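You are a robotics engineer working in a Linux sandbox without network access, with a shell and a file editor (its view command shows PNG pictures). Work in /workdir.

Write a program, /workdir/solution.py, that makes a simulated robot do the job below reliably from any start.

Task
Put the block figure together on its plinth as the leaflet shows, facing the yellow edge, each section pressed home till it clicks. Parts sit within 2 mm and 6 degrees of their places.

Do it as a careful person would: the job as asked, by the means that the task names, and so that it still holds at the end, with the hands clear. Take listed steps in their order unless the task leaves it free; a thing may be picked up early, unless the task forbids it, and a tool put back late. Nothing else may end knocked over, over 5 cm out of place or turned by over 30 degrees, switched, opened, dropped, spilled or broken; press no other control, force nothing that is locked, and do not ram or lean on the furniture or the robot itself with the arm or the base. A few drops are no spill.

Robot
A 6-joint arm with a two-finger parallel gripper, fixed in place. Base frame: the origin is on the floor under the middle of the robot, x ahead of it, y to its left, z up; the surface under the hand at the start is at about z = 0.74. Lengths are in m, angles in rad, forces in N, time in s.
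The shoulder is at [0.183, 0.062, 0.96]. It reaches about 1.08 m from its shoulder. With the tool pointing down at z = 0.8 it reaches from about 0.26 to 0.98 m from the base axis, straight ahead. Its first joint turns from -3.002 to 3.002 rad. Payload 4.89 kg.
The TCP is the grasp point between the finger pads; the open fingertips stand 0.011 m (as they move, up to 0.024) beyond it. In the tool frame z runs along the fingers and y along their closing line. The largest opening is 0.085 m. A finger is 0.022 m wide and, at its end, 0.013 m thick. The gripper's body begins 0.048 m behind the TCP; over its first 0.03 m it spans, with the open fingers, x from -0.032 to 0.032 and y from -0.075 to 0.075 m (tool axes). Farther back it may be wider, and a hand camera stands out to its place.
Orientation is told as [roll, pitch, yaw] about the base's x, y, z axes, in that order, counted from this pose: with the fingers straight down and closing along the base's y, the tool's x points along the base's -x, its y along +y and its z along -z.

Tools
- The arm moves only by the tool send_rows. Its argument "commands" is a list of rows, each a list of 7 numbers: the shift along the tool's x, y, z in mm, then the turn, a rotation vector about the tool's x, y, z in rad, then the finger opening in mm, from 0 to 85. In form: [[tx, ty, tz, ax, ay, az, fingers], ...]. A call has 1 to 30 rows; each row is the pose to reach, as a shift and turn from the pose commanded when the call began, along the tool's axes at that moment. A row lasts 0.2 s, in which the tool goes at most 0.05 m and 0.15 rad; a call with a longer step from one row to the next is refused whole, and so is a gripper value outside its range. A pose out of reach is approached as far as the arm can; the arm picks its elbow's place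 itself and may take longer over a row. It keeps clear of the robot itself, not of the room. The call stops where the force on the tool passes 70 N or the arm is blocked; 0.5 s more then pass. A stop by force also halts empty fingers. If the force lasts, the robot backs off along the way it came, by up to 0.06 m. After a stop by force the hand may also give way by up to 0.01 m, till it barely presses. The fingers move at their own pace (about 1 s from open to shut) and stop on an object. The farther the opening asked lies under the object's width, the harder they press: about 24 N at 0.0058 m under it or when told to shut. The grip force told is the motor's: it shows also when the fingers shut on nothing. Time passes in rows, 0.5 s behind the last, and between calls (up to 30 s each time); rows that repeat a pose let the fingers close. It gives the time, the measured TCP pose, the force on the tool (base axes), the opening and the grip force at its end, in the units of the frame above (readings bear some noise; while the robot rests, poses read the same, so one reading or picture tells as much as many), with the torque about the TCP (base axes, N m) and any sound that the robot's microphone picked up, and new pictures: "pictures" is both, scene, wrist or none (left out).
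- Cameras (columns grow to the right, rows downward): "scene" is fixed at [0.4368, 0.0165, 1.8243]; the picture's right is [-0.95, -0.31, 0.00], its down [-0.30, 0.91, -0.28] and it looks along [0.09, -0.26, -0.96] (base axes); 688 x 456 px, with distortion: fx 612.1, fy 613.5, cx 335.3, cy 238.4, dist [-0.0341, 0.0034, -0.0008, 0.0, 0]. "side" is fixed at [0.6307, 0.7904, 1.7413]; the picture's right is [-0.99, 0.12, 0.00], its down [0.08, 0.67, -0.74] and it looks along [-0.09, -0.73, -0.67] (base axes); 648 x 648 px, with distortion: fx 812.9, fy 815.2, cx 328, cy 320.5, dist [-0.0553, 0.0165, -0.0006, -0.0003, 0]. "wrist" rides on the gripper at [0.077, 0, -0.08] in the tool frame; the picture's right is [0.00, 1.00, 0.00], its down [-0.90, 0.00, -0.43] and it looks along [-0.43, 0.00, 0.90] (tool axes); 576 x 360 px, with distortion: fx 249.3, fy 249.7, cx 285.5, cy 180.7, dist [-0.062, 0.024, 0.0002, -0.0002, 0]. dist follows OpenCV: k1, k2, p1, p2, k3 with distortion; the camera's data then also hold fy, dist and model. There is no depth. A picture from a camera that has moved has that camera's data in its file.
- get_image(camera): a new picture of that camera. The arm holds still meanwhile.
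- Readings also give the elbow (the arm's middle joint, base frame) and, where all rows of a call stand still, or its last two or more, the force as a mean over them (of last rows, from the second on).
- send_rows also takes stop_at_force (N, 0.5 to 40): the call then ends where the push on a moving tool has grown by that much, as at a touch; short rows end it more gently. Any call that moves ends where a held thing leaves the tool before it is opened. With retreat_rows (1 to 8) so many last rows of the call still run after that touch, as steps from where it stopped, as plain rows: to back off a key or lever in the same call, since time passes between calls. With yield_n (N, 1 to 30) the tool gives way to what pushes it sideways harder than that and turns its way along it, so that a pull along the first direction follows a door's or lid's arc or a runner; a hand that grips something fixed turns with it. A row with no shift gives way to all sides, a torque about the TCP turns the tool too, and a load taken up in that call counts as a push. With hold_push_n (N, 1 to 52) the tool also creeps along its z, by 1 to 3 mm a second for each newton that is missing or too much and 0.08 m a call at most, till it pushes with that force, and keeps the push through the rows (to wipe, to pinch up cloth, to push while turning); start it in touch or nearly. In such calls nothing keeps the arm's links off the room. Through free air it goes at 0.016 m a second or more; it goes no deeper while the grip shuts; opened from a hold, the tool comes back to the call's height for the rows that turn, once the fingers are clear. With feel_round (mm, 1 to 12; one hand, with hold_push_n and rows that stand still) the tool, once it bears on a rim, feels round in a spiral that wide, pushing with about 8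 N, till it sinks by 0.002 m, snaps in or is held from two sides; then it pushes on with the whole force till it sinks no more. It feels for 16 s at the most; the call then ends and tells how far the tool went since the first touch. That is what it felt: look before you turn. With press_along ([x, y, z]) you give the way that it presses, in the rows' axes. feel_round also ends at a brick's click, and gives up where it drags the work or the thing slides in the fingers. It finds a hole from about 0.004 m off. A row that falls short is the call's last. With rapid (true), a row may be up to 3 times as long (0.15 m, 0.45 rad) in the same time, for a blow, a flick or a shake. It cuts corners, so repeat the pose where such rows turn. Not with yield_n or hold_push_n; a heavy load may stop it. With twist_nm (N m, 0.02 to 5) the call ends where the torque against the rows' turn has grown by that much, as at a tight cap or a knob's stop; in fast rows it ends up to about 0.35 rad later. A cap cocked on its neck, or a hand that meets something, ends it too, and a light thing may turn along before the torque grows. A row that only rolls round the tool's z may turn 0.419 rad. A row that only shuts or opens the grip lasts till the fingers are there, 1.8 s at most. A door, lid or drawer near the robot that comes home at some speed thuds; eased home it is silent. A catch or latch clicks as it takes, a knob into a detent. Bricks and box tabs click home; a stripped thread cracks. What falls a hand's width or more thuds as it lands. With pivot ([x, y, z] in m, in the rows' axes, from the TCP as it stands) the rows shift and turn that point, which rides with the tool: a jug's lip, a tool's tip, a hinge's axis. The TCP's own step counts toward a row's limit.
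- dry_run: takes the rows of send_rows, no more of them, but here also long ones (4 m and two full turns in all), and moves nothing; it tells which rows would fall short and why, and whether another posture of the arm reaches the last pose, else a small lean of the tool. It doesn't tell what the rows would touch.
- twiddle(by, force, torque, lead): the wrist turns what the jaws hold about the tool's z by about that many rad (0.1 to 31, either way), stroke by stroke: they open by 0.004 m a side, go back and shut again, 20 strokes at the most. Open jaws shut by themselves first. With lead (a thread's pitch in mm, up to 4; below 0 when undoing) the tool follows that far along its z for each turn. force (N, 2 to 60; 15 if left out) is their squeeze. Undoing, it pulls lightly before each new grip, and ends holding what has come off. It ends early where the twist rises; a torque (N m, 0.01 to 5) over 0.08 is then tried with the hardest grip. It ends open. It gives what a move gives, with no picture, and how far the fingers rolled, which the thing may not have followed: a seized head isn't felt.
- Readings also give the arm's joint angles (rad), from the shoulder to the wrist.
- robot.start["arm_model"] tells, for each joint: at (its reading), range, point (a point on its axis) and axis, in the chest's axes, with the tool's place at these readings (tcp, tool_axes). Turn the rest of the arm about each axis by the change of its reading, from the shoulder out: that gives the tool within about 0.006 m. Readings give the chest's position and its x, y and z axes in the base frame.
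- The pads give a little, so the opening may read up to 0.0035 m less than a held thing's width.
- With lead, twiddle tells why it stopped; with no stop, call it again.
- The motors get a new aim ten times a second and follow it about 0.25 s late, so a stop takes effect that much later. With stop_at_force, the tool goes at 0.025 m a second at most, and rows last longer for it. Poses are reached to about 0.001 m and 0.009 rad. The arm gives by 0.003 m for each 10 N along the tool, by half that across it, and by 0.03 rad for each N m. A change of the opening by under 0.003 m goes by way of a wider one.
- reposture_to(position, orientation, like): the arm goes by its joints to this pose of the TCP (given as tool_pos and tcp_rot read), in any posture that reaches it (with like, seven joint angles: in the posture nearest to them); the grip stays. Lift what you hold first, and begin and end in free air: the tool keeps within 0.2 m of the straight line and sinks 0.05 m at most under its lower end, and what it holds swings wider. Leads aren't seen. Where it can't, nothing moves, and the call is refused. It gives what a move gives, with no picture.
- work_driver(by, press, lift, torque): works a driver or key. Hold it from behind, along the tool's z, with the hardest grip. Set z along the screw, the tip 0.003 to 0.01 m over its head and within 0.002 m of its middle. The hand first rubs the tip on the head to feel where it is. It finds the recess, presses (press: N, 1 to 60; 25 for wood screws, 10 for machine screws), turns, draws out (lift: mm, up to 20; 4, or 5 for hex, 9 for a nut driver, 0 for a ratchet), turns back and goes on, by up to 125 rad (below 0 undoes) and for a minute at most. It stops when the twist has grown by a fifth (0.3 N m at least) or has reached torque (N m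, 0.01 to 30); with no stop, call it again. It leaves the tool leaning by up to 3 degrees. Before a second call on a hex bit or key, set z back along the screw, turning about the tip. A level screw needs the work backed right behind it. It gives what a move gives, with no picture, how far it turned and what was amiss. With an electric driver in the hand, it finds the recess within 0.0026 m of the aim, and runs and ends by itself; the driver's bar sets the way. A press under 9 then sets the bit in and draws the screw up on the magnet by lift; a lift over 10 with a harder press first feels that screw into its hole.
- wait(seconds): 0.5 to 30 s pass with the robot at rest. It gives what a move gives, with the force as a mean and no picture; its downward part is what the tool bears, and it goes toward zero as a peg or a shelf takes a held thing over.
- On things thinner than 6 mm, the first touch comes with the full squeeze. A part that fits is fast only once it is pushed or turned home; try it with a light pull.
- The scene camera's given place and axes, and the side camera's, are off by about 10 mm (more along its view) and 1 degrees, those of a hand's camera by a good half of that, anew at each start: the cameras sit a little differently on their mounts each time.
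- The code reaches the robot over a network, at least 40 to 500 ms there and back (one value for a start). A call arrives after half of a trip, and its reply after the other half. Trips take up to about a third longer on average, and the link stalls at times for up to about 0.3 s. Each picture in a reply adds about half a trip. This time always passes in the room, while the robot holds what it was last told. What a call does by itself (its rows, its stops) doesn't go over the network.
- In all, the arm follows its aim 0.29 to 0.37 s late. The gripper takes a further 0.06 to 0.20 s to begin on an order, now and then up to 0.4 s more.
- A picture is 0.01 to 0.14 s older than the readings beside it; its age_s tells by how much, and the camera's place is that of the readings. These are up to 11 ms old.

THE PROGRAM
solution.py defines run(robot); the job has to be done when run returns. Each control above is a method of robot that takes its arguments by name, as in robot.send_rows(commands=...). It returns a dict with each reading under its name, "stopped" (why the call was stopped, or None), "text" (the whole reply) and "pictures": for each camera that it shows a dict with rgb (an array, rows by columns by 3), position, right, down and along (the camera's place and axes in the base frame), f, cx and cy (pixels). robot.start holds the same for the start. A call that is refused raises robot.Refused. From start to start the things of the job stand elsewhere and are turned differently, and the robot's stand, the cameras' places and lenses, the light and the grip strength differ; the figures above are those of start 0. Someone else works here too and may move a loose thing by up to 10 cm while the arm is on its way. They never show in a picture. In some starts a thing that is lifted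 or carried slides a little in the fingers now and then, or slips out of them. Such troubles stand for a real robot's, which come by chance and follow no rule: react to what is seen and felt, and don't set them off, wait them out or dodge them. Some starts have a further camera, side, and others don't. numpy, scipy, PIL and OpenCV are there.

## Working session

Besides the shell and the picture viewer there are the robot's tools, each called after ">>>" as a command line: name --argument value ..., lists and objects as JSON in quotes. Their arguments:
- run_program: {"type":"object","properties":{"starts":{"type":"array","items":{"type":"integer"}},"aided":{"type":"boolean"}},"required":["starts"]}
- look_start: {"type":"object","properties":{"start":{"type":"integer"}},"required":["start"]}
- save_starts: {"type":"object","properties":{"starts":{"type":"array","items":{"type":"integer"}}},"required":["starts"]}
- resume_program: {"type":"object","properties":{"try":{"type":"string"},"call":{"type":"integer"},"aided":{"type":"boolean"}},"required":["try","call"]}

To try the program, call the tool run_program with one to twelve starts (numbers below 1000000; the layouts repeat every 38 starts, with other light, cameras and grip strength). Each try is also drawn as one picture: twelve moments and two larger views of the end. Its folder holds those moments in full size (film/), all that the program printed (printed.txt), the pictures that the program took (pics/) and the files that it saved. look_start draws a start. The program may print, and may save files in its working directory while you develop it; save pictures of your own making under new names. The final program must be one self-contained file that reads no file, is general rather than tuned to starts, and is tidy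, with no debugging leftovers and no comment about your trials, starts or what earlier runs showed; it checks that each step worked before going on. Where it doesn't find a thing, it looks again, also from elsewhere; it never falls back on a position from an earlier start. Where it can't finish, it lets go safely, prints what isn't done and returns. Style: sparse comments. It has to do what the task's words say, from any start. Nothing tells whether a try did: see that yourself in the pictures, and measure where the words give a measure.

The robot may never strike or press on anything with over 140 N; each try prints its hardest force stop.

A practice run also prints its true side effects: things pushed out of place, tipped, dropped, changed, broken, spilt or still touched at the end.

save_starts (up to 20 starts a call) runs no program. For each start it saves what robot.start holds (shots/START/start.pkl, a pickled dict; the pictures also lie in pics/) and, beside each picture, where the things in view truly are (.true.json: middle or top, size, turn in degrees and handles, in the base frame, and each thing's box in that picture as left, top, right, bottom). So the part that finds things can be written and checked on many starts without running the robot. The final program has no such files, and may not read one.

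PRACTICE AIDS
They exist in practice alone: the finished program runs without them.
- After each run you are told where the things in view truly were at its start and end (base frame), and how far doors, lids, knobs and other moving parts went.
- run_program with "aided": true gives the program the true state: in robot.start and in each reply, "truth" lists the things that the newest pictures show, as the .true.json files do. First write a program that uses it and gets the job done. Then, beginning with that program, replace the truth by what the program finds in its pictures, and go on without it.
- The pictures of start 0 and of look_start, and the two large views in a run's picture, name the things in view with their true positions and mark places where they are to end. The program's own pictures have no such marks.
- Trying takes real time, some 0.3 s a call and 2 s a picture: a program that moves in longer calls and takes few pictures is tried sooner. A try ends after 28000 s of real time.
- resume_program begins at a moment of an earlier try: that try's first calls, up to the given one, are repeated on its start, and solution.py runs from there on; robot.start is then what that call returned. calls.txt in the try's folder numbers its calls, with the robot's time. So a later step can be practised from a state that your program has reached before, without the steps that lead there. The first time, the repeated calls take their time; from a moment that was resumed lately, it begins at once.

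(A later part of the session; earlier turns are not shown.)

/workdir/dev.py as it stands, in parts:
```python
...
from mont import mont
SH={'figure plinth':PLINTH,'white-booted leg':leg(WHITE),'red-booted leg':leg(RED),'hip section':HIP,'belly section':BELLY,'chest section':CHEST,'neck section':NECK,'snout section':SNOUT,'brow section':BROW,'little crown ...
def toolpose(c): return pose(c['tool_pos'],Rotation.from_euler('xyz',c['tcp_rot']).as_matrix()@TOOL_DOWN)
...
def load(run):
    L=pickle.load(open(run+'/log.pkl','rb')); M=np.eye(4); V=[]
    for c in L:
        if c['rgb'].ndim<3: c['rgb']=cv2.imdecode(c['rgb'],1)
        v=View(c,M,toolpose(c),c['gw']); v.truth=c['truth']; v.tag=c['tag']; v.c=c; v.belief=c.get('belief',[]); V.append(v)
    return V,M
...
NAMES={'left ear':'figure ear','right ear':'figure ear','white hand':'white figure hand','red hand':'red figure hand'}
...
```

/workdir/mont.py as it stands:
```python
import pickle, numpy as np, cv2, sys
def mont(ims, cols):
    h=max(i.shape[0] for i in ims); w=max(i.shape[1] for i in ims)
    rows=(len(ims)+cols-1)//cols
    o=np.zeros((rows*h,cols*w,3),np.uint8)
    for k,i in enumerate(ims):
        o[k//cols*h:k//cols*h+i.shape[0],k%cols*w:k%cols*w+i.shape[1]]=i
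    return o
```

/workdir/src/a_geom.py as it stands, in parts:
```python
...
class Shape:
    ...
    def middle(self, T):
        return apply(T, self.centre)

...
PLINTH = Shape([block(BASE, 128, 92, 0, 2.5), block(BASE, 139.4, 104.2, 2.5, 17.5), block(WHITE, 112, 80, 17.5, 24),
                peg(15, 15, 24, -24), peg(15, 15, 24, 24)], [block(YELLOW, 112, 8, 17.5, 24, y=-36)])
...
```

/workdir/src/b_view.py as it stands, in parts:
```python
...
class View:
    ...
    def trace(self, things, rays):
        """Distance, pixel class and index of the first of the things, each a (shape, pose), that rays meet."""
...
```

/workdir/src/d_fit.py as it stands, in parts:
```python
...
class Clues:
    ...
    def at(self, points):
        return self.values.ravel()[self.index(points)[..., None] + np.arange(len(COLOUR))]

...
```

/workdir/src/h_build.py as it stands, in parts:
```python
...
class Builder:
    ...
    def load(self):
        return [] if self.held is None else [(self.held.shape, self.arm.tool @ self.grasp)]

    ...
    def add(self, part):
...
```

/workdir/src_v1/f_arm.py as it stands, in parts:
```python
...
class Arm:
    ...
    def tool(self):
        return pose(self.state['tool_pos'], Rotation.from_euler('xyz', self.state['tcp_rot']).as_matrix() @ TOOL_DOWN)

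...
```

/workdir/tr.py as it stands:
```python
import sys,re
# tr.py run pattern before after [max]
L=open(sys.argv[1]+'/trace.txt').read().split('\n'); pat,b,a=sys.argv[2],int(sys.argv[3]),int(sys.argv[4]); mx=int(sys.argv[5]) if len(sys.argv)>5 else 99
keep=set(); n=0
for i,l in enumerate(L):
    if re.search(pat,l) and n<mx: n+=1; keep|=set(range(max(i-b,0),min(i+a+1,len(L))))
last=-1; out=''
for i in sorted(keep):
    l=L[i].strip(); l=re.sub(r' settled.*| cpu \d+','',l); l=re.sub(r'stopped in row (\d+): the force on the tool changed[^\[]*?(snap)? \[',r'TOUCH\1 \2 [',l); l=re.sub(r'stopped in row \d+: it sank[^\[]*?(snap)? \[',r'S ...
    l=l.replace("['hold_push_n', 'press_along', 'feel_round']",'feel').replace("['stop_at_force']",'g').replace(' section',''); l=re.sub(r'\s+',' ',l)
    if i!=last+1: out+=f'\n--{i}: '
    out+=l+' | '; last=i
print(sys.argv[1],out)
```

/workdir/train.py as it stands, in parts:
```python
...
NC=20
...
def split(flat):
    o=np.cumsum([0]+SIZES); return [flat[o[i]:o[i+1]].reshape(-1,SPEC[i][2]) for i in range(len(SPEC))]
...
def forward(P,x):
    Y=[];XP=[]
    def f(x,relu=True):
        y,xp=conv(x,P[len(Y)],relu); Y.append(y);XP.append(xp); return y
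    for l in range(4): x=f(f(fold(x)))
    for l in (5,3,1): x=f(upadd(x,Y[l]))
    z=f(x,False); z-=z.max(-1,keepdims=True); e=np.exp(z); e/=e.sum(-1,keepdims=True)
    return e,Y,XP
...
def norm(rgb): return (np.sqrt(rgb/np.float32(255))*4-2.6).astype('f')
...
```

View /workdir/v/a.png

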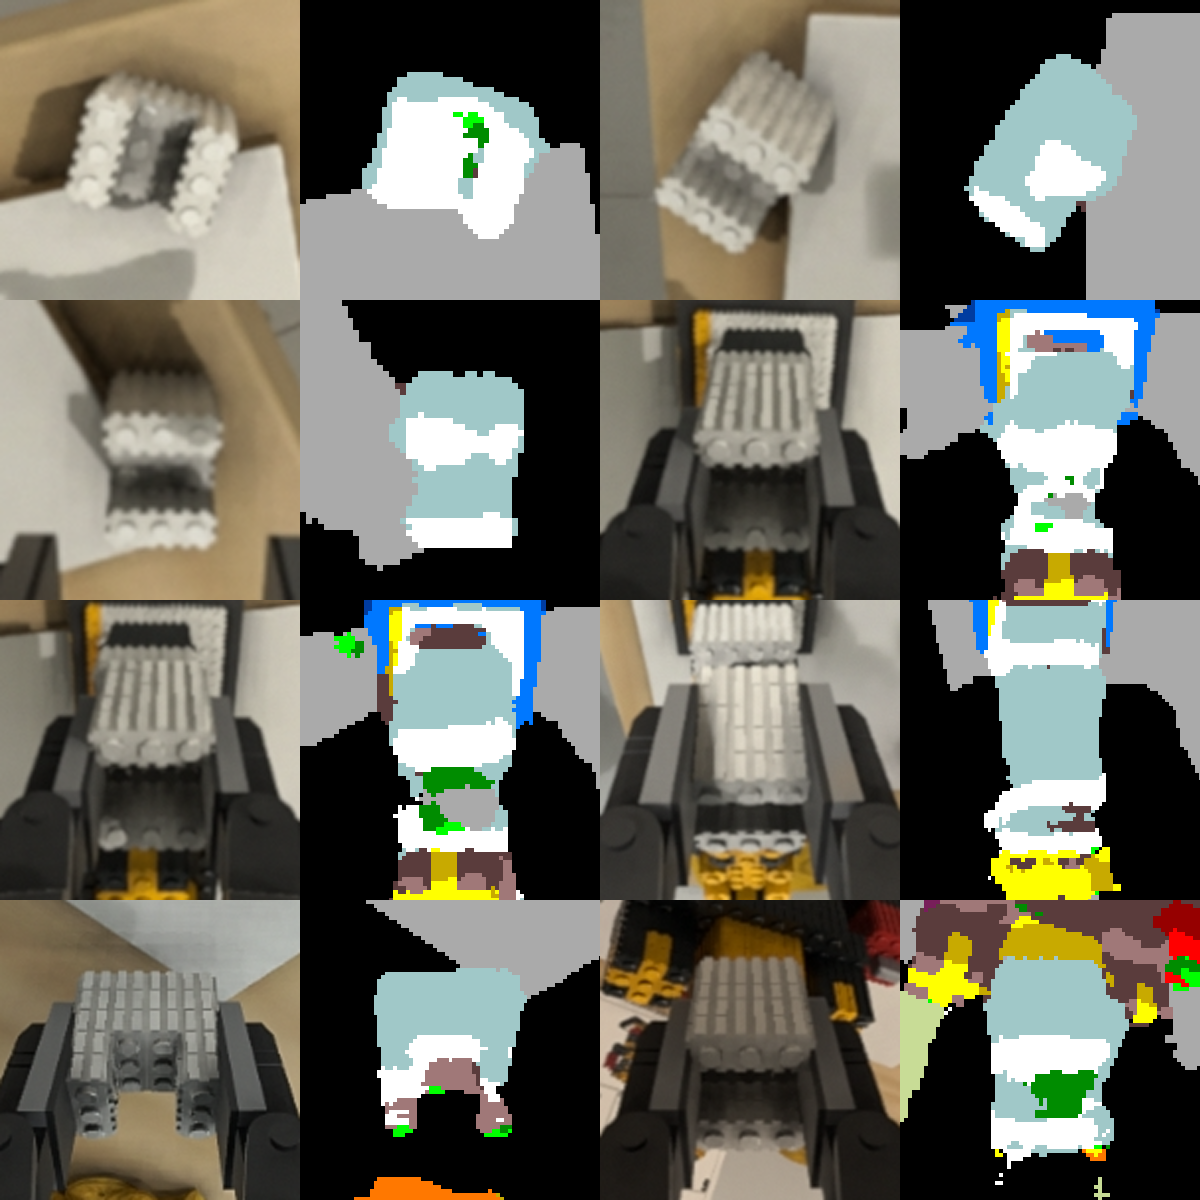

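```bash
cd /workdir; cat train.py mine.py auto.py label.py pack.py; ls -la solution.py net*.npy; ls ds | wc -l; du -sh ds; ls ds | sed 's/_[0-9]*\..*//' | sed 's/_start.*//;s/[0-9]*$//' | sort | uniq -c | head; tail -5 t3.log 2>/dev/null; ls *.log
```

```text
import os; os.environ['OPENBLAS_NUM_THREADS']='1'
import numpy as np, cv2, glob, pickle, sys, time, multiprocessing as mp
from scipy.linalg.blas import sgemm
cv2.setNumThreads(0)
NC=20
SPEC=[(3,12,24),(3,24,24),(1,96,32),(3,32,32),(1,128,32),(3,32,32),(1,128,32),(3,32,32),(3,32,32),(3,32,24),(3,24,24),(1,24,NC)]
SIZES=[(k*k*a+1)*b for k,a,b in SPEC]
def split(flat):
    o=np.cumsum([0]+SIZES); return [flat[o[i]:o[i+1]].reshape(-1,SPEC[i][2]) for i in range(len(SPEC))]
def fold(x): n,h,w,c=x.shape; return x.reshape(n,h//2,2,w//2,2*c).transpose(0,1,3,2,4).reshape(n,h//2,w//2,4*c)
def unfold(x): n,h,w,c=x.shape; return x.reshape(n,h,w,2,c//2).transpose(0,1,3,2,4).reshape(n,2*h,2*w,c//4)
def conv(x,Wb,relu=True):
    n,h,w,c=x.shape; W,b=Wb[:-1],Wb[-1]; co=len(b)
    if len(W)==c:
        y=x.reshape(-1,c)@W; y+=b; y=y.reshape(n,h,w,co); xp=x
    else:
        xp=np.zeros((n,h+2,w+2,c),'f'); xp[:,1:-1,1:-1]=x; X=xp.reshape(-1,c); L=len(X)-2*(w+2)-2
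        Y=np.empty((len(X),co),'f'); Y[:]=b
        for k in range(9):
            o=k//3*(w+2)+k%3; sgemm(1,W[k*c:(k+1)*c].T,X[o:o+L].T,1,Y[:L].T,overwrite_c=1)
        y=Y.reshape(n,h+2,w+2,co)[:,:h,:w]
    return (np.maximum(y,0) if relu else y),xp
def back(dy,y,xp,Wb,G,relu=True,need=True):
    n,h,w,co=dy.shape; c=xp.shape[-1]; W=Wb[:-1]
    if len(W)==c:
        D=(dy*(y>0) if relu else dy).reshape(-1,co); G[:-1]+=xp.reshape(-1,c).T@D; G[-1]+=np.ones(len(D),'f')@D
        return (D@W.T).reshape(n,h,w,c)
    D=np.zeros((n,h+2,w+2,co),'f'); np.multiply(dy,y>0,out=D[:,:h,:w]); X=xp.reshape(-1,c); L=len(X)-2*(w+2)-2; D=D.reshape(-1,co)[:L]
    G[-1]+=np.ones(L,'f')@D; dX=np.zeros_like(X) if need else None
    for k in range(9):
        o=k//3*(w+2)+k%3; G[k*c:(k+1)*c]+=X[o:o+L].T@D
        if need: sgemm(1,W[k*c:(k+1)*c].T,D.T,1,dX[o:o+L].T,trans_a=1,overwrite_c=1)
    return dX.reshape(xp.shape)[:,1:-1,1:-1] if need else None
def upadd(x,s): n,h,w,c=x.shape; return (s.reshape(n,h,2,w,2,c)+x[:,:,None,:,None]).reshape(s.shape)
def pool(d): return d[:,::2,::2]+d[:,1::2,::2]+d[:,::2,1::2]+d[:,1::2,1::2]
def forward(P,x):
    Y=[];XP=[]
    def f(x,relu=True):
        y,xp=conv(x,P[len(Y)],relu); Y.append(y);XP.append(xp); return y
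    for l in range(4): x=f(f(fold(x)))
    for l in (5,3,1): x=f(upadd(x,Y[l]))
    z=f(x,False); z-=z.max(-1,keepdims=True); e=np.exp(z); e/=e.sum(-1,keepdims=True)
    return e,Y,XP
def grad(P,G,x,t):
    p,Y,XP=forward(P,x); wt=t.sum(-1,keepdims=True); loss=-(t*np.log(p+1e-6)).sum()/wt.size
    b=lambda i,d,**k:back(d,Y[i],XP[i],P[i],G[i],**k)
    d=b(11,(p*wt-t)/np.float32(wt.size),relu=False); S={}
    for i,l in ((10,1),(9,3),(8,5)): S[l]=b(i,d); d=pool(S[l])
    for l in (7,5,3,1):
        if l in S: d=d+S[l]
        d=b(l-1,b(l,d),need=l>1)
        if l>1: d=unfold(d)
    return loss
def norm(rgb): return (np.sqrt(rgb/np.float32(255))*4-2.6).astype('f')
CW=np.r_[.4,np.ones(16),.4,.3,.3].astype('f'); CW[10:13]=1.4; CW[13:15]=1.6; CW[[3,6,9,12]]=2; CW[15:17]=.7
EYE=np.zeros((256,NC),'f'); EYE[:NC]=np.diag(CW)/4
class Data:
    def __init__(s,pats,seed):
        s.f=[];pw=[]
        for pat,w in pats:
            fs=sorted(f for f in glob.glob(pat) if f[-6]!='.' and f not in s.f); s.f+=fs; pw+=[w]*len(fs)
        s.T=[]
        for e in 'ch':
            C=[np.load(f[:-3]+e+'.npy') if os.path.exists(f[:-3]+e+'.npy') else np.zeros((0,3)) for f in s.f]; C=np.concatenate([np.c_[c,np.full(len(c),i)] for i,c in enumerate(C)])
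            cum=np.cumsum(C[:,2]*np.array(pw)[C[:,3].astype(int)]); s.T.append((C,cum/cum[-1]))
        s.r=np.random.default_rng(seed); s.pw=np.cumsum(pw)/np.sum(pw)
    def one(s,S=112):
        r=s.r; u=r.random()
        if u<.87: C,cum=s.T[int(u>.47)]; x,y,_,i=C[np.searchsorted(cum,r.random())]; a=np.load(s.f[int(i)],mmap_mode='r'); x+=r.normal()*16; y+=r.normal()*16
        else: a=np.load(s.f[np.searchsorted(s.pw,r.random())],mmap_mode='r'); x,y=r.random(2)*a.shape[1::-1]
        h,w=a.shape[:2]; sc=np.exp(r.uniform(-.25,.3)); an=r.uniform(0,6.3) if r.random()<.5 else r.normal()*.15
        m=S/2*sc; x=np.clip(x,m*.9,w-m*.9); y=np.clip(y,m*.9,h-m*.9)
        A=sc*np.array([[np.cos(an),-np.sin(an)],[np.sin(an),np.cos(an)]])@np.diag([r.choice([-1,1]),1])
        R=int(m*1.45)+2; x0,y0=max(int(x)-R,0),max(int(y)-R,0); a=np.array(a[y0:int(y)+R,x0:int(x)+R])
        Mx=np.c_[A,[x-x0,y-y0]-A@[(S-1)/2]*1 if 0 else np.array([x-x0,y-y0])-A@np.full(2,(S-1)/2)]
        im=cv2.warpAffine(a[...,:3].astype('f'),Mx,(S,S),flags=cv2.INTER_CUBIC|cv2.WARP_INVERSE_MAP,borderMode=cv2.BORDER_REPLICATE)
        lab=cv2.warpAffine(a[...,3].copy(),Mx,(S,S),flags=cv2.INTER_NEAREST|cv2.WARP_INVERSE_MAP,borderValue=255)
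        u=r.random()
        if u<.3: im=cv2.GaussianBlur(im,(0,0),r.uniform(.4,1.1))
        elif u<.45: im=im+(im-cv2.GaussianBlur(im,(0,0),1.2))*np.float32(r.uniform(0,.8))
        im=(np.clip(im,0,255)/255)**np.float32(np.exp(r.normal()*.12)); g=im.mean(-1,keepdims=True); im=g+(im-g)*np.float32(r.uniform(.85,1.15))
        im=im*(np.exp(r.normal()*.16+r.normal(size=3)*.025+r.normal()*np.array([.035,0,-.045]))*255).astype('f')
        im+=r.standard_normal((S,S,r.choice([1,3])),dtype='f')*np.float32(r.uniform(0,2)**2)
        t=EYE[lab[::2,::2]]+EYE[lab[1::2,::2]]+EYE[lab[::2,1::2]]+EYE[lab[1::2,1::2]]
        return norm(np.clip(im,0,255).round()),t
class Soap:
    def __init__(s,W):
        a,b=W.shape; s.L=np.zeros((a,a),'f');s.R=np.zeros((b,b),'f');s.QL=None;s.m=np.zeros_like(W);s.v=np.zeros_like(W);s.t=0
    def step(s,W,G,lr,wd):
        s.L+=(G@G.T-s.L)*.02; s.R+=(G.T@G-s.R)*.02
        if s.QL is None: s.QL=np.linalg.eigh(s.L)[1][:,::-1].copy(); s.QR=np.linalg.eigh(s.R)[1][:,::-1].copy(); return
        s.t+=1; s.m+=(G-s.m)*.06; g=s.QL.T@G@s.QR; s.v+=(g*g-s.v)*.015
        u=(s.QL.T@s.m@s.QR)/(np.sqrt(s.v/(1-.985**s.t))+1e-10)/(1-.94**s.t); W-=lr*(s.QL@u@s.QR.T)+lr*wd*W
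        if s.t%25==0 or s.t<25:
            A=s.L@s.QL; o=np.argsort(-(s.QL*A).sum(0)); s.v=s.v[o]; s.QL=np.linalg.qr(A[:,o])[0]
            A=s.R@s.QR; o=np.argsort(-(s.QR*A).sum(0)); s.v=s.v[:,o]; s.QR=np.linalg.qr(A[:,o])[0]
def main(init,out,secs,lr0,pats,B=4):
    N=sum(SIZES); sh=[np.frombuffer(mp.RawArray('f',N),'f') for _ in range(3)]; P=split(sh[0]); st=np.frombuffer(mp.RawArray('d',4)); bar=mp.Barrier(2); r=np.random.default_rng(0)
    if init=='-':
        for i,W in enumerate(P): W[:-1]=r.normal(size=W[:-1].shape)*np.sqrt((1 if i>7 else 2)/len(W))
    else: sh[0][:]=np.load(init)
    me=int(os.fork()==0); D=Data(pats,int(time.time())*2+me); G=split(sh[1+me]); GA,GB=split(sh[1]),split(sh[2])
    mine=[i for i in range(len(P)) if (i in (0,1,3,5,9,11))==me]; O={i:Soap(P[i]) for i in mine}; t0=time.time(); ls=[]; it=0; nxt=60
    while True:
        sh[1+me][:]=0; l=0
        for _ in range(B//2):
            b=[D.one() for _ in range(2)]; l+=grad(P,G,np.stack([a for a,_ in b]),np.stack([a for _,a in b]))/(B//2)
        ls.append(l); it+=1
        if not me: st[0]=(time.time()-t0)/secs
        bar.wait(); f=st[0]
        if f>=1: break
        lr=lr0*min(1,it/100)*min(1,(1-f)/.6+.01)
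        for i in mine: O[i].step(P[i],GA[i]+GB[i],np.float32(lr),.02)
        bar.wait()
        if not me and time.time()-t0>nxt: print(it,round(time.time()-t0),round(float(np.mean(ls)),4),flush=True); ls=[]; nxt+=max(60,secs/20); np.save(out,sh[0])
    if me: os._exit(0)
    np.save(out,sh[0]); print('done',it)
if __name__=='__main__':
    main(sys.argv[1],sys.argv[2],float(sys.argv[3]),float(sys.argv[4]),[(p.split('=')[0],float(p.split('=')[1])) for p in sys.argv[5:]])
from train import *
COL=np.repeat(np.arange(10),[1,3,3,3,3,2,2,1,1,1]); P=split(np.load(sys.argv[1])); r=np.random.default_rng(0); tot=[]
fs=sorted(f for f in glob.glob('ds/*.npy') if f[-6] != '.')
for f in fs[int(sys.argv[2])::2]:
    a=np.load(f); h,w=a.shape[:2]; p=forward(P,norm(np.pad(a[...,:3],((0,-h%16),(0,-w%16),(0,0)),'edge'))[None])[0][0][:h//2,:w//2]
    lab=a[::2,::2,3]; ok=lab<255; l=np.where(ok,lab,0); pk=np.take_along_axis(p,l[...,None].astype(int),-1)[...,0]; pc=np.take_along_axis(p@(COL[:,None]==np.arange(10)).astype('f'),COL[l][...,None],-1)[...,0]
    kit=np.maximum(p[...,1:17].sum(-1),(l>0)&(l<17))
    e=((1-pc)+.4*(pc-pk))*ok*(.12+kit); e=cv2.erode(e.astype('f'),np.ones((2,2),np.uint8))**2
    s=e.sum(); j=r.choice(e.size,24,p=(e/s).ravel().astype('d')/(e/s).astype('d').sum()); np.save(f[:-4]+'.h.npy',np.c_[j%(w//2)*2,j//(w//2)*2,np.full(24,s**.7)]); tot.append((s,f))
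tot.sort(reverse=True); print(np.mean([t for t,_ in tot]),[(round(float(t)),f[3:-4]) for t,f in tot[:8]])
from dev import *
import label as LB, inspect
src=open('src/d_fit.py').read(); src=src[src.index('def refine('):src.index('def coverage(')]
src=src.replace('def refine(','def refine2(').replace("            edges = find_edges(view, body, pieces_of(bodies, body) + list(others), window)","            edges = find_edges(view, body, pieces_of(view.bodies, body) + list(others), window) if body in view.bodies else None").replace("[body.pose for body in bodies]","[getattr(body,'anchor',body.pose) for body in bodies]")
exec(src)
def fits(x,s,T,d=.003,a=5):
    yaw=min(abs(wrap(np.arctan2((T@S)[1,0],(T@S)[0,0])-x['yaw']*DEG)) for S in s.twins)/DEG
    return np.linalg.norm(s.middle(T)-x['centre'])<d and abs(lean(T)/DEG-x['tilt'])<a and (x['tilt']>45 or yaw<a+3)
def hunt(sc,b,views,others,x,start=None):
    s=b.shape; c=np.array(x['centre']); near=sorted((v for v in views if v.shows(c[None],5)[0]),key=lambda v:np.linalg.norm(v.eye-c))[:5]
    if not near: return
    if x['tilt']>40: near=[plain(v) for v in near]
    if start is not None: P=[start]
    else:
        t=x['tilt']*DEG; R=[]
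        if t<45*DEG:
            for a in np.arange(24)*15*DEG:
                r=rot(np.array([np.cos(a),np.sin(a),0])*t); R.append(rot(EZ*(x['yaw']*DEG-np.arctan2(r[1,0],r[0,0])))@r)
        else:
            for k in np.arange(48)*7.5*DEG:
                r=rot(EX*t)@rot(EZ*k)
                if x['tilt']==90 and abs(np.sin(2*k))>.01 and k*180/np.pi%30>1: continue
                if abs(r[2,0])<.995: R.append(rot(EZ*(x['yaw']*DEG-np.arctan2(r[1,0],r[0,0])))@r)
                else: R+=[rot(EZ*a)@r for a in np.arange(24)*15*DEG]
        P=np.array([pose(c-r@s.centre,r) for r in R]); sco=sum(clue(v).match(s,P,np.zeros((1,3)))[:,0] for v in near); Q=[]
        for k in np.argsort(-sco)[:20]:
            if all(s.gap(P[k],o)[1]>25*DEG for o in Q): Q.append(P[k])
        P=Q[:3]
    res=[]
    for T in P:
        t=Body(s,shifted(T,c-s.middle(T)),np.r_[.0004,.0004,.0004,.3,.3,.3]); refine(near,[t],others,(6,4,3,3))
        up=t.pose[2,:3]; ax=np.eye(3)[np.abs(up).argmax()]*np.sign(up[np.abs(up).argmax()])
        if x['tilt'] in (90,180) and up@ax>.98:
            T=pose(c,t.pose[:3,:3]@turn_onto(ax,up))@pose(-s.centre); t=Body(s,T,np.r_[.0003,.0003,.0003,.003,.003,.1]); refine(near,[t],others,(4,3))
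        q,am=judge(near,t,others)
        if fits(x,s,t.pose): res.append((q,t.pose))
    if res:
        q,T=max(res,key=lambda r:r[0])
        if q>(.1 if x['tilt']==180 else .33): b.pose=T; b.anchor=shifted(T,c-s.middle(T)); b.slack=np.r_[.0004,.0004,.0004,.02,.02,.02]
import copy
def plain(v):
    w=copy.copy(v); w.evidence=(classify(v.rgb)@(255*(COLOUR[:,None]==COLOUR)).astype('f')*.999).astype(np.uint8); return w
_cl={}
def clue(v):
    if v not in _cl:
        if len(_cl)>8: _cl.pop(next(iter(_cl)))
        _cl[v]=Clues(v)
    return _cl[v]
def solve(V,mat,leaf,first=(8,5),known=None,off=None):
    I={}; known=known and {(k[0],k[1],k[2]*(k[3]!=90),k[3]):T for k,T in known.items() if T is not None}
    for v in V:
        v.all=[]
        for x in v.truth:
            if x['name'] not in SH: continue
            k=(x['name'],tuple(x['centre']),x['yaw']*(x['tilt']!=90),x['tilt'])
            if k not in I:
                b=I[k]=Body(SH[x['name']]); b.x=x; b.views=[]; b.key=k
                if x['tilt']<2:
                    b.pose=b.anchor=truepose(x); flat=x['tilt']==0 and min(abs(b.pose[2,3]-z) for z in (.7399,.7479))<1e-5
                    b.slack=np.r_[.0003,.0003,.0001,.001,.001,.005] if flat else np.r_[.0004,.0004,.0005,[.01+x['tilt']*.015]*2,.005]
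                elif known and k in known and known[k] is not None:
                    b.pose=known[k]; b.anchor=shifted(b.pose,x['centre']-b.middle); b.slack=np.r_[.0004,.0004,.0004,.1,.1,.1]
            I[k].views.append(v); v.all.append(I[k])
    def joint(w,furn=()):
        for v in V: v.bodies=[b for b in v.all if b.pose is not None]+list(furn)
        refine2(V,[b for b in I.values() if b.pose is not None]+list(furn),windows=w,calibrate=True)
    flat=[b for b in I.values() if b.pose is not None and b.slack[2]<.0002 and len(b.views)>4]
    if off is None:
        keep=[b.slack for b in flat]
        for b in flat: b.slack=b.slack*[6,6,1,1,1,1]
        joint(first); off=np.median([b.middle-b.shape.middle(b.anchor) for b in flat],0)*[1,1,0]
        for b,k in zip(flat,keep): b.slack=k
    for b in I.values():
        b.x=dict(b.x,centre=b.x['centre']+off)
        if b.pose is not None: b.pose=b.anchor=shifted(b.anchor,off)
    solve.off=off
    joint((5,))
    for b in I.values():
        if b.pose is None:
            v=b.views[0]; st=[T for n,T in getattr(v,'belief',[]) if NAMES.get(n,n)==b.x['name'] and T is not None and fits(b.x,b.shape,T,.004,6)]
            hunt(None,b,b.views,pieces_of(v.all,b),b.x,st[0] if st else None)
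            if b.pose is None and st: hunt(None,b,b.views,pieces_of(v.all,b),b.x)
            if b.pose is None and st and NAMES.get(v.c['held'],v.c['held'])==b.x['name'] and fits(b.x,b.shape,st[0],.002,3):
                b.pose=b.anchor=shifted(st[0],b.x['centre']-b.shape.middle(st[0])); b.slack=np.r_[.0003,.0003,.0003,.005,.005,.005]
    joint((4,3))
    for f in (mat,leaf):
        if f is not None:
            for v in V: v.bodies=[b for b in v.all if b.pose is not None]+[f]
            refine2(V[:40],[f],windows=(6,4))
    return I
def write(name,V,mat,leaf,extra=1):
    for i,v in enumerate(V):
        th=[(b.shape,b.pose) for b in v.all if b.pose is not None]; un=[(np.array(b.x['centre']),b.shape.radius+.003) for b in v.all if b.pose is None]
        lab,o=LB.label(v,th,un,mat.pose,leaf.pose if leaf else None); LB.store(f'{name}_{i}',v,lab,o,th,[LB.weight(*t) for t in th])
if __name__=='__main__':
    Ms=pickle.load(open('mounts0.pkl','rb')); F=pickle.load(open('furn0.pkl','rb')); os.makedirs('fits',exist_ok=True)
    for run in list(Ms)[int(sys.argv[1])::2]:
        t=time.time(); V,M=load(run); M[:]=Ms[run]; leaf,mat=F[run]; f=f'fits/{run[5:]}.pkl'; known=None
        if '005' in run: leaf=pickle.load(open('leaf5.pkl','rb'))
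        mat=pose(mat[:3,3],rot(EZ*45*DEG))
        if os.path.exists(f): M[:],mat,leaf,known=pickle.load(open(f,'rb'))
        M0=M.copy(); mat=Body(MAT,mat,FLAT*[1,1,1,1,1,1e-4]); leaf=Body(LEAFLET,leaf,FLAT*[.05,.05,1,1,1,.005]); I=solve(V,mat,leaf,known=known); D=inv(M0)@M
        q=[judge(b.views,b,pieces_of(b.views[0].all,b))[0] for b in I.values() if b.pose is not None]
        print(run,(D[:3,3]*1000).round(1),(rotvec(D)/DEG).round(2),(M[:3,3]*1000).round(1),np.percentile(q,[0,50,100]).round(2),[(b.x['name'],b.x['tilt'],len(b.views)) for b in I.values() if b.pose is None],round(time.time()-t),flush=True)
        pickle.dump((M,mat.pose,leaf.pose,{k:b.pose for k,b in I.items()}),open(f,'wb')); write(run[5:],V,mat,leaf)
from dev import *
U=np.array([1,1,0])/2**.5; W=np.array([1,-1,0])/2**.5
PAL=np.array([(0,0,0),(120,120,160),(60,60,90),(90,30,120),(0,255,255),(0,170,200),(0,110,130),(0,0,255),(0,0,150),(120,0,255),(255,255,255),(200,200,160),(255,180,220),(0,255,0),(0,140,0),(255,120,0),(160,60,0),(170,170,170),(150,220,200),(0,120,255)]+[(255,0,255)]*236,np.uint8)
def core_boxes(op):
    b=finger_boxes(op)[[0,1,5,6]].copy(); b[:,0]+=.002; b[:,1]-=.002; return b
_c={}
def label(v,things,unknown,mat,leaf):
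    """things [(shape,T)], unknown [(centre,radius)]"""
    w,h=v.size; key=(w,h,*v.focal,*v.middle,*v.dist)
    if key not in _c: _c.clear(); _c[key]=(v.rays(grid(np.arange(h),np.arange(w))[:,::-1].astype(float))@v.camera[:3,:3]).astype('f')
    rays=_c[key]@v.camera[:3,:3].T
    th=list(things)+[(MAT,mat)]+([(LEAFLET,leaf)] if leaf is not None else [])
    d,k,o=v.trace(th,rays); lab=k.astype(np.uint8)
    kit=((o>=0)&(o<len(things))).reshape(h,w); ign=np.zeros(h*w,bool)
    unk=np.zeros(h*w,bool)
    for c,r in unknown:
        to=c-v.eye; unk|=(rays@to>np.sqrt(max(to@to-r*r,0)))&(d>np.linalg.norm(to)-r)
    sub=rays.reshape(h,w,3)[::4,::4].reshape(-1,3); up=lambda m:cv2.resize(m.reshape((h+3)//4,-1).astype(np.uint8),(w,h),interpolation=cv2.INTER_NEAREST).ravel()>0
    Rm=np.c_[U,W,EZ]; o3=(v.eye-mat[:3,3])@Rm
    ign|=up(np.isfinite(entry(np.array([[[.52,-.2,0],[1.6,.5,.02]],[[.52,.15,0],[1.2,.45,.28]]]),o3,sub@Rm)[0]))&(o<0)
    zone=up(np.isfinite(entry(np.array([[[-.68,-.22,0],[-.34,.42,.1]],[[0.05,.17,0],[.55,.5,.1]]]),o3,sub@Rm)[0]))
    hsv=cv2.cvtColor(cv2.GaussianBlur(v.rgb,(0,0),1.2),cv2.COLOR_RGB2HSV)
    m=(hsv[...,1]>172)&(hsv[...,0]>14)&(hsv[...,0]<32)&(hsv[...,2]>25)&zone.reshape(h,w)&(o<0).reshape(h,w)&~unk.reshape(h,w)&~ndimage.binary_dilation(kit,iterations=3)
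    m=ndimage.binary_opening(m,iterations=2); lb,n=ndimage.label(m); m=np.isin(lb,[i for i in range(1,n+1) if (lb==i).sum()>150])
    hull=np.zeros((h,w),np.uint8)
    for c in cv2.findContours(m.astype(np.uint8),cv2.RETR_EXTERNAL,cv2.CHAIN_APPROX_SIMPLE)[0]: cv2.fillConvexPoly(hull,cv2.convexHull(c),1)
    m=ndimage.binary_fill_holes(m)
    free=o<0
    ign|=(ndimage.binary_dilation(hull>0,iterations=2)&~m).ravel()&free
    lab[m.ravel()&free]=FIRST[CLOTH]
    for kk,it in ((FIRST[FELT],2),(FIRST[PAPER],3)):
        a=(lab==kk).reshape(h,w); z=(lab==0).reshape(h,w)
        ign|=((ndimage.binary_dilation(a,iterations=it)&z)|(ndimage.binary_dilation(z,iterations=it-1)&a)).ravel()
    if leaf is not None:
        ign|=up(np.isfinite(entry(np.array([[[-.22,0,0],[.22,.17,.02]]]),apply(inv(pose(leaf[:3,3]*[1,1,0]+[0,0,.74],leaf[:3,:3]@rot(EX*30*DEG))),v.eye),sub@(leaf[:3,:3]@rot(EX*30*DEG)))[0]))&(lab==0)
    ign|=unk
    if v.tool is not None:
        low=np.arange(h*w)>=w*130; fd=np.full(h*w,np.inf); fd[low]=v.hand_distance(rays[low],2*MM)
        back=inv(v.tool); near=np.flatnonzero(np.isfinite(fd)); cd=np.full(h*w,np.inf); cd[near]=entry(core_boxes(v.opening),apply(back,v.eye),rays[near]@back[:3,:3].T)[0]
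        ign|=fd<d; core=cd<d; ign&=~core; lab[core]=0
    lab[ign]=255
    return lab.reshape(h,w),o.reshape(h,w)
def store(name,v,lab,o,things,wts):
    os.makedirs('ds',exist_ok=True); np.save(f'ds/{name}.npy',np.dstack([v.rgb,lab])); C=[]
    for i,(s,T) in enumerate(things):
        yy,xx=np.nonzero((o==i)&(lab<255)&(lab>0))
        if len(xx)>40:
            j=np.random.randint(len(xx),size=6); C+=[(xx[a],yy[a],wts[i]*min(1,len(xx)/600)**.5) for a in j]
    np.save(f'ds/{name}.c.npy',np.array(C).reshape(-1,3))
def weight(s,T):
    cols=set(COLOUR[s.kinds]); return (2.5 if cols=={WHITE} else 1.5 if WHITE in cols or s is EAR else 1)*(3 if lean(T)>.8 else 1)
def show(v,lab): return np.hstack([v.rgb[...,::-1],(PAL[lab]*.6+v.rgb[...,::-1]*.4).astype(np.uint8)])
if __name__=='__main__':
    Ms=pickle.load(open('mounts0.pkl','rb')); F=pickle.load(open('furn0.pkl','rb')); ims=[]
    for run in list(Ms)[int(sys.argv[1])::2]:
        if run.endswith('63'): continue
        V,M=load(run); M[:]=Ms[run]; leaf,mat=F[run]
        if '005' in run: leaf=pickle.load(open('leaf5.pkl','rb'))
        mat=pose(mat[:3,3],rot(EZ*45*DEG))
        for i,v in enumerate(V):
            th=[(SH[x['name']],truepose(x)) for x in v.truth if x['tilt']==0]
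            un=[(np.array(x['centre']),SH[x['name']].radius+.003) for x in v.truth if x['tilt']>0]
            lab,o=label(v,th,un,mat,leaf); store(f'{run[5:]}_{i}',v,lab,o,th,[weight(*t) for t in th])
            if i in (4,): ims.append(cv2.resize(show(v,lab),None,fx=.7,fy=.7,interpolation=cv2.INTER_AREA)); cv2.imwrite(f'v/lab{sys.argv[1]}.png',mont(ims,2))
import numpy as np, zlib, base64, sys, textwrap
from train import split, SPEC
P=split(np.load(sys.argv[1])); Q=float(sys.argv[2]) if len(sys.argv)>2 else 8
steps=[float('%.3g'%max(W[:-1].std()/(Q*(2 if i in(0,11) else 1)),np.abs(W).max()/127)) for i,W in enumerate(P)]
raw=b''.join(np.clip(np.round(W/s),-127,127).astype(np.int8).tobytes() for W,s in zip(P,steps))
c=zlib.compressobj(9,zlib.DEFLATED,15,9,zlib.Z_HUFFMAN_ONLY); t=base64.b85encode(c.compress(raw)+c.flush()).decode()
L=', '.join(f'({W.shape[0]}, {W.shape[1]}, {s})' for W,s in zip(P,steps))
L='\n'.join(textwrap.wrap(L.replace(', ',',@').replace('),@','), '),112,initial_indent='LAYERS = [',subsequent_indent=' '*10)).replace('@',' ')
open('src/x_weights.py','w').write('\n\n# ---------------------------------------------------------------- the pixel classifier: rows, columns and step of each layer\n\n'+L+']\nWEIGHTS = (\n'+''.join(f"    '{t[i:i+114]}'\n" for i in range(0,len(t),114))+')\n')
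print(len(t))
-rw-r--r-- 1 agent agent 275408 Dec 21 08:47 net0.npy
-rw-r--r-- 1 agent agent 275408 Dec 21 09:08 net1.npy
-rw-r--r-- 1 agent agent 275408 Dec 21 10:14 net2.npy
-rw-r--r-- 1 agent agent 275408 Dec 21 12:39 net3.npy
-rw-r--r-- 1 agent agent 142597 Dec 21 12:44 solution.py
5979
1.7G	ds
   5865 
    114 scene
l0.log
l1.log
tr1.log
tr2.log
tr3.log
```

```bash
cd /workdir; export OPENBLAS_NUM_THREADS=1; tail -8 tr3.log; cat l0.log; cat > acc.py <<'E'
# acc.py net pattern... : per-colour pixel accuracy near the kit
from train import *
COL=np.repeat(np.arange(10),[1,3,3,3,3,2,2,1,1,1]); P=split(np.load(sys.argv[1]))
for pat in sys.argv[2:]:
    fs=sorted(f for f in glob.glob(pat) if f[-6]!='.'); fs=fs[::max(1,len(fs)//60)]; C=np.zeros((NC,NC))
    for f in fs:
        a=np.load(f); h,w=a.shape[:2]; p=forward(P,norm(np.pad(a[...,:3],((0,-h%16),(0,-w%16),(0,0)),'edge'))[None])[0][0][:h//2,:w//2].argmax(-1)
        l=a[::2,::2,3]; ok=(l<255)&(l==a[1::2,1::2,3]); np.add.at(C,(l[ok],p[ok]),1)
    K=(COL[:,None]==np.arange(10))*1.; D=K.T@C@K
    print(pat,len(fs),'class IoU',(np.diag(C)/(C.sum(0)+C.sum(1)-np.diag(C)+1)).round(2)[[1,2,4,5,7,8,10,11,13,14,15,16]],'colour IoU',(np.diag(D)/(D.sum(0)+D.sum(1)-np.diag(D))).round(3)[1:])
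E
python3 acc.py net3.npy 'ds/012*.npy' 'ds/013*.npy' 'ds/014*.npy'
```

```text
15759 2790 0.3105
16815 3000 0.3073
18252 3210 0.294
19604 3420 0.2859
20909 3630 0.2779
22076 3840 0.2644
23307 4050 0.2614
done 24314
014_start79 210 dM [-0.1 -0.5  0.2] [-0.08 -0.   -0.01] off [-1.1  0.  -0. ] [ 0.  -0.1 -0.1] [] 185
ds/012*.npy 76 class IoU [0.84 0.76 0.88 0.77 0.69 0.7  0.89 0.68 0.81 0.69 0.86 0.74] colour IoU [0.916 0.923 0.889 0.863 0.842 0.883 0.936 0.88  0.98 ]
ds/013*.npy 68 class IoU [0.87 0.75 0.83 0.74 0.66 0.82 0.88 0.7  0.84 0.69 0.89 0.63] colour IoU [0.915 0.935 0.949 0.887 0.868 0.89  0.923 0.921 0.979]
ds/014*.npy 70 class IoU [0.88 0.69 0.85 0.74 0.65 0.77 0.78 0.63 0.84 0.64 0.81 0.73] colour IoU [0.891 0.93  0.929 0.858 0.842 0.873 0.94  0.9   0.982]
```

```bash
cd /workdir; export OPENBLAS_NUM_THREADS=1; cat > t2.py <<'E'
from dev import *
for run in sorted(glob.glob('runs/01[2-4]_*')):
    if not os.path.exists(run+'/log.pkl'): continue
    L=pickle.load(open(run+'/log.pkl','rb')); out=[]; last=None
    for i,c in enumerate(L):
        x=[x for x in c['truth'] or [] if x['name']=='figure plinth']
        if x:
            k=(tuple(x[0]['centre']),x[0]['yaw'],x[0]['tilt'])
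            if k!=last:
                if last is None: c0=np.array(k[0]); y0=k[1]
                out.append(f"{i}/{c['done']}:{((k[0]-c0)*1000).round().astype(int).tolist()}{k[1]-y0:.0f},t{k[2]}".replace(' ',''))
            last=k
    print(run[5:],' '.join(out[:14]))
E
python3 t2.py; python3 tr.py runs/014_start91 'pic 59 ' 9 16 1;  python3 tr.py runs/014_start76 'pic 66 ' 9 16 1; python3 tr.py runs/014_start76 'falls short' 26 26 1; cat l0.log
```

```text
012_start12 0/0:[0,0,0]0,t0
012_start13 0/0:[0,0,0]0,t0
012_start16 0/0:[0,0,0]0,t0 3/0:[0,0,0]-1,t0
012_start19 0/0:[0,0,0]0,t0
013_start20 0/0:[0,0,0]0,t0
013_start22 0/0:[0,0,0]0,t0
013_start23 0/0:[0,0,0]0,t0
013_start24 0/0:[0,0,0]0,t0
013_start28 0/0:[0,0,0]0,t0
013_start30 0/0:[0,0,0]0,t0
013_start31 0/0:[0,0,0]0,t0
013_start34 0/0:[0,0,0]0,t0
014_start76 0/0:[0,0,0]0,t0 18/1:[0,1,0]0,t0 26/2:[-1,1,0]0,t0 83/11:[-2,0,0]0,t0
014_start79 0/0:[0,0,0]0,t0 17/1:[-1,0,0]0,t0 29/3:[-2,0,0]0,t0
014_start82 0/0:[0,0,0]0,t0 14/1:[1,-1,0]0,t0 18/2:[1,0,0]0,t0
014_start84 0/0:[0,0,0]0,t0
014_start86 0/0:[0,0,0]0,t1 97/13:[-5,1,0]-3,t1 136/14:[-6,3,0]-4,t1
014_start87 0/0:[0,0,0]0,t0 19/1:[0,0,0]1,t0
014_start91 0/0:[0,0,0]0,t0
014_start93 0/0:[0,0,0]0,t0 22/2:[0,1,0]0,t0
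runs/014_start91 
--350: rows 13 g t 511.1 None [-0.3, 0.2, 0.3] w 0.038 | > install left ear t 514.0 | > set_down t 514.0 | > gauge t 514.0 | pic 58 | judge [0.49 0.65] | judge [0.58 0.56] | grasp [-11.7 0.1 39.5] !!err [ 1.2 -2.4 -5.3] yaw 2.1 tilt 68.0/90 | > gauge t 521.6 | pic 59 | judge [0.77 0.56] | grasp [-12.1 0. 40.7] !!err [ 4.4 2.3 -5.8] yaw 0.2 tilt 1.5/22 | rows 9 g t 526.5 TOUCH9 [-0.3, 0.0, 0.5] w 0.0238 | > let_go t 526.5 | > pick left ear t 529.5 | > inspect left ear t 529.5 | pic 60 | agreement -0.41 ['left ear'] | seek left ear [0.66 0.66] flat err [1.2 0.6 0. ] yaw -0.2 tilt 0.0/0 | > choose_hold left ear t 535.9 | hold [ 0. 0. 31.] [ 0. 0. -1.] cam [-1. 0. 0.] w 24 open 38 slant 0 cost 0.62 | pic 61 | judge [0.81 0.82] | judge [0.81 0.82] | align [-0.1 -1. 0.4] 0.005 t 542.5 | rows 13 g t 545.8 None [1.4, -0.2, -0.5] w 0.0387 | 
runs/014_start76 
--383: rows 13 g t 549.1 None [0.7, 0.3, 0.1] w 0.0383 | > install right ear t 551.9 | > set_down t 551.9 | > gauge t 551.9 | pic 65 | judge [0.54 0.66] | judge [0.66 0.57] | grasp [-13.2 0. 34.5] !!err [ 0.2 -0.3 -3.8] yaw -0.1 tilt 71.1/90 | > gauge t 559.9 | pic 66 | judge [0.76 0.56] | grasp [-15.1 -0.1 35.9] !!err [ 2.6 0.9 -3.3] yaw 0.3 tilt 0.2/18 | rows 8 g t 564.6 TOUCH8 [1.0, -0.5, 1.2] w 0.0242 | > let_go t 564.6 | > pick right ear t 567.8 | > inspect right ear t 567.8 | pic 67 | agreement -0.33 ['right ear'] | seek right ear [0.68 0.68] flat err [-1. 0.3 0. ] yaw -0.1 tilt 0.0/0 | > choose_hold right ear t 571.1 | hold [ 0. 0. 31.] [ 0. 0. -1.] cam [1. 0. 0.] w 24 open 38 slant 0 cost 0.62 | pic 68 | judge [0.76 0.83] | judge [0.77 0.84] | align [-0.6 0.5 -0.5] 0.003 t 578.5 | rows 13 g t 581.8 None [-0.3, -0.1, 0.2] w 0.0384 | 
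runs/014_start76 
--467: pic 78 | seek white-sleeved arm [0.57 0.13] free err [-0.4 0.5 0.5] yaw -0.2 tilt 15.9/15 | > choose_hold white-sleeved arm t 670.5 | hold [-32. 0. 43.] [ 0.5 0. -0.87] cam [0.9 0. 0.5] w 32 open 46 slant 33 cost 2.77 | pic 79 | judge [0.65 0.51] | judge [0.73 0.51] | align [ 0.1 -0.1 0.6] 0.005 t 684.9 | rows 13 g t 688.2 None [0.8, 0.4, -0.5] w 0.0463 | > install white-sleeved arm t 691.0 | > gauge t 706.2 | pic 80 | judge [0.53 0.55] | judge [0.53 0.54] | grasp [10.4 0. 45.5] !!err [-0.4 0.2 8.8] yaw -0.0 tilt 2.9/1 | > track_figure t 707.1 | judge [0.54 0.13] | True err [-1.4 -0. 0.1] yaw -0.2 tilt 0.1/0 | > gauge t 710.6 | pic 81 | judge [0.53 0.54] | judge [0.5 0.54] | grasp [10.1 0. 46.1] !!err [0.5 0.3 7.8] yaw -0.0 tilt 0.8/4 | > track_figure t 711.5 | judge [0.54 0.14] | True err [-1.1 0.1 0.2] yaw -0.1 tilt 0.1/0 | TROUBLE the arm falls short | TROUBLE the arm falls short | > recover t 717.1 | > set_down t 717.1 | > gauge t 717.1 | pic 82 | judge [0.49 0.53] | judge [0.47 0.54] | grasp [10.1 0.1 45.7] !!err [ 0.7 -0.1 8.8] yaw 0.1 tilt 0.9/1 | NO WAY [ 0.444 -0.4 0.811] | > gauge t 753.4 | pic 83 | judge [0.71 0.53] | grasp [ 9.2 0. 47.1] !!err [-0.2 2.1 6.2] yaw 1.0 tilt 18.1/19 | rows 9 g t 757.4 TOUCH5 [-0.1, -0.3, 0.5] w 0.032 | > let_go t 757.4 | > pick white-sleeved arm t 760.4 | > inspect white-sleeved arm t 760.4 | pic 84 | seek white-sleeved arm [0.5 0.07] free !!err [-3.2 4.3 6.5] yaw 0.6 tilt 2.4/0 | pic 85 | seek white-sleeved arm [0.58 0.06] flat err [-1.3 0.6 -0.2] yaw 0.1 tilt 0.0/0 | pic 86 | seek white-sleeved arm [0.56 0.14] flat err [-1.3 0.5 -0.2] yaw -0.0 tilt 0.0/0 | pic 87 | seek white-sleeved arm [0.56 0.14] flat err [-1.3 0.4 -0.2] yaw -0.5 tilt 0.0/0 | > choose_hold white-sleeved arm t 782.2 | 
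014_start79 210 dM [-0.1 -0.5  0.2] [-0.08 -0.   -0.01] off [-1.1  0.  -0. ] [ 0.  -0.1 -0.1] [] 185
```

```bash
cd /workdir; export OPENBLAS_NUM_THREADS=1; cat > t2.py <<'E'
import re,glob,numpy as np,pickle
from dev import *
rows=[]
for run in sorted(glob.glob('runs/01[2-4]_*')):
    if not os.path.exists(run+'/log.pkl'): continue
    L=pickle.load(open(run+'/log.pkl','rb')); txt=open(run+'/trace.txt').read()
    pl=[(dict(c['belief'])['figure plinth'],[x for x in c['truth'] if x['name']=='figure plinth']) for c in L[11:16]]
    off=np.mean([PLINTH.middle(T)-T[:3,1]*.0005-x[0]['centre'] for T,x in pl if x],0)*[1,1,0]
    G={int(i):np.array(e.split(),float) for i,e in re.findall(r'pic (\d+) .*\n(?:\s*(?:judge|agreement).*\n)*\s*grasp .*err \[(.*?)\]',txt)}
    for i,c in enumerate(L):
        if i in G and not L[i-1].get('held') and c['gw']>.008:
            nm=NAMES.get(c['held'],c['held']); tool=toolpose(c); T=tool@c['grasp']; s=SH[nm]
            x=min([x for x in c['truth'] if x['name']==nm],key=lambda x:np.linalg.norm(x['centre']-s.middle(T)))
            d=(s.middle(T)-x['centre']-off)@tool[:3,:3]*1000; g=(G[i]-off*1000)@tool[:3,:3]
            rows.append((run[5:],i,nm,d,g))
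D=np.array([r[3] for r in rows]); G=np.array([r[4] for r in rows]); print(len(rows))
for n,A in (('prior',D),('gauge',G)): print(n,'median',np.median(A,0).round(2),'|.| pct',np.percentile(np.abs(A),[50,90,97],axis=0).round(1).tolist())
for r in rows:
    if max(np.abs(r[3]).max(),np.abs(r[4]).max())>2.2: print(*r[:3],r[3].round(1),r[4].round(1))
E
python3 t2.py; cat l0.log
```

```text
130
prior median [-0.19 -0.7  -0.13] |.| pct [[0.7, 1.2, 0.3], [1.7, 1.8, 0.9], [2.4, 2.0, 1.4]]
gauge median [ 0.1  -0.56 -0.5 ] |.| pct [[0.6, 1.1, 0.9], [1.8, 1.8, 2.3], [4.8, 1.9, 7.4]]
014_start76 29 hip section [ 0.9 -1.5  0.1] [ 2.2 -1.4 -1.5]
014_start76 65 figure ear [-0.6 -0.3  1.1] [ 0.3 -0.3  4.2]
014_start76 80 white-sleeved arm [ 0.5 -1.1 -1.2] [ 4.3 -1.1 -7.7]
014_start79 38 chest section [-2.7 -1.8 -1. ] [-0.4 -1.5 -1.2]
014_start79 47 chest section [ 2.3  1.5 -0.1] [ 0.6  1.3 -0.7]
014_start79 139 white figure hand [ 0.   1.4 -0.3] [-11.3   1.4  20.3]
014_start79 151 white figure hand [-0.3  2.3 -0.2] [ 0.   2.2 -1. ]
014_start82 21 hip section [-2.3  1.7  0.6] [ 0.   1.5 -0.5]
014_start82 29 chest section [-2.9  1.2 -0.7] [ 0.   1.  -0.9]
014_start82 40 snout section [ 3.2 -1.5 -0.2] [-0.4 -1.1  0.4]
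014_start82 65 white-sleeved arm [ 0.1  0.4 -0.3] [-7.5  0.4 21. ]
014_start82 96 white figure hand [0.3 2.3 0.3] [-4.4  2.2 10.6]
014_start82 109 white figure hand [ 2.7 -1.2 -0.3] [ 1.1 -1.2 -1.1]
014_start84 51 brow section [-0.3  0.2 -6.4] [ 0.   0.2 -1.3]
014_start84 88 white figure hand [ 1.   0.1 -0.2] [ 2.1  0.1 -3. ]
014_start86 39 neck section [ 2.3 -0.3 -3.6] [ 0.7 -0.1 -2.8]
014_start86 51 figure ear [-1.3 -0.6 -2.9] [-0.8 -0.4  1.1]
014_start86 96 white figure hand [-1.2 -0.1 -1.2] [ 2.3 -0.   2.3]
014_start86 111 white figure hand [-0.  -0.8 -1.1] [12.1 -0.7  7.3]
014_start87 31 red-booted leg [-0.6  1.  -0.2] [ 0.6  0.9 -2.3]
014_start87 53 red-booted leg [-0.5  1.2 -0.5] [ 0.3  1.1 -2.3]
014_start91 24 hip section [ 0.6 -1.5 -0.4] [ 1.2 -1.3 -2.3]
014_start91 58 figure ear [-0.5 -1.3  0.4] [-0.2 -1.2  6.2]
014_start91 62 figure ear [-1.1 -1.2 -0.2] [ 2.  -0.7 -2.7]
014_start91 89 red-sleeved arm [ 0.7  1.8 -0.1] [-5.7  1.8  7.4]
014_start91 104 red figure hand [-0.3 -1.7 -0.2] [ 4.6 -1.7 -4. ]
014_start79 210 dM [-0.1 -0.5  0.2] [-0.08 -0.   -0.01] off [-1.1  0.  -0. ] [ 0.  -0.1 -0.1] [] 185
014_start86 178 dM [-0.2 -0.9 -0. ] [-0.13  0.03  0.01] off [-0.   1.4  0. ] [0.  0.1 0. ] [('white fig', 5, 1), ('white fig', 26, 1)] 142
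```

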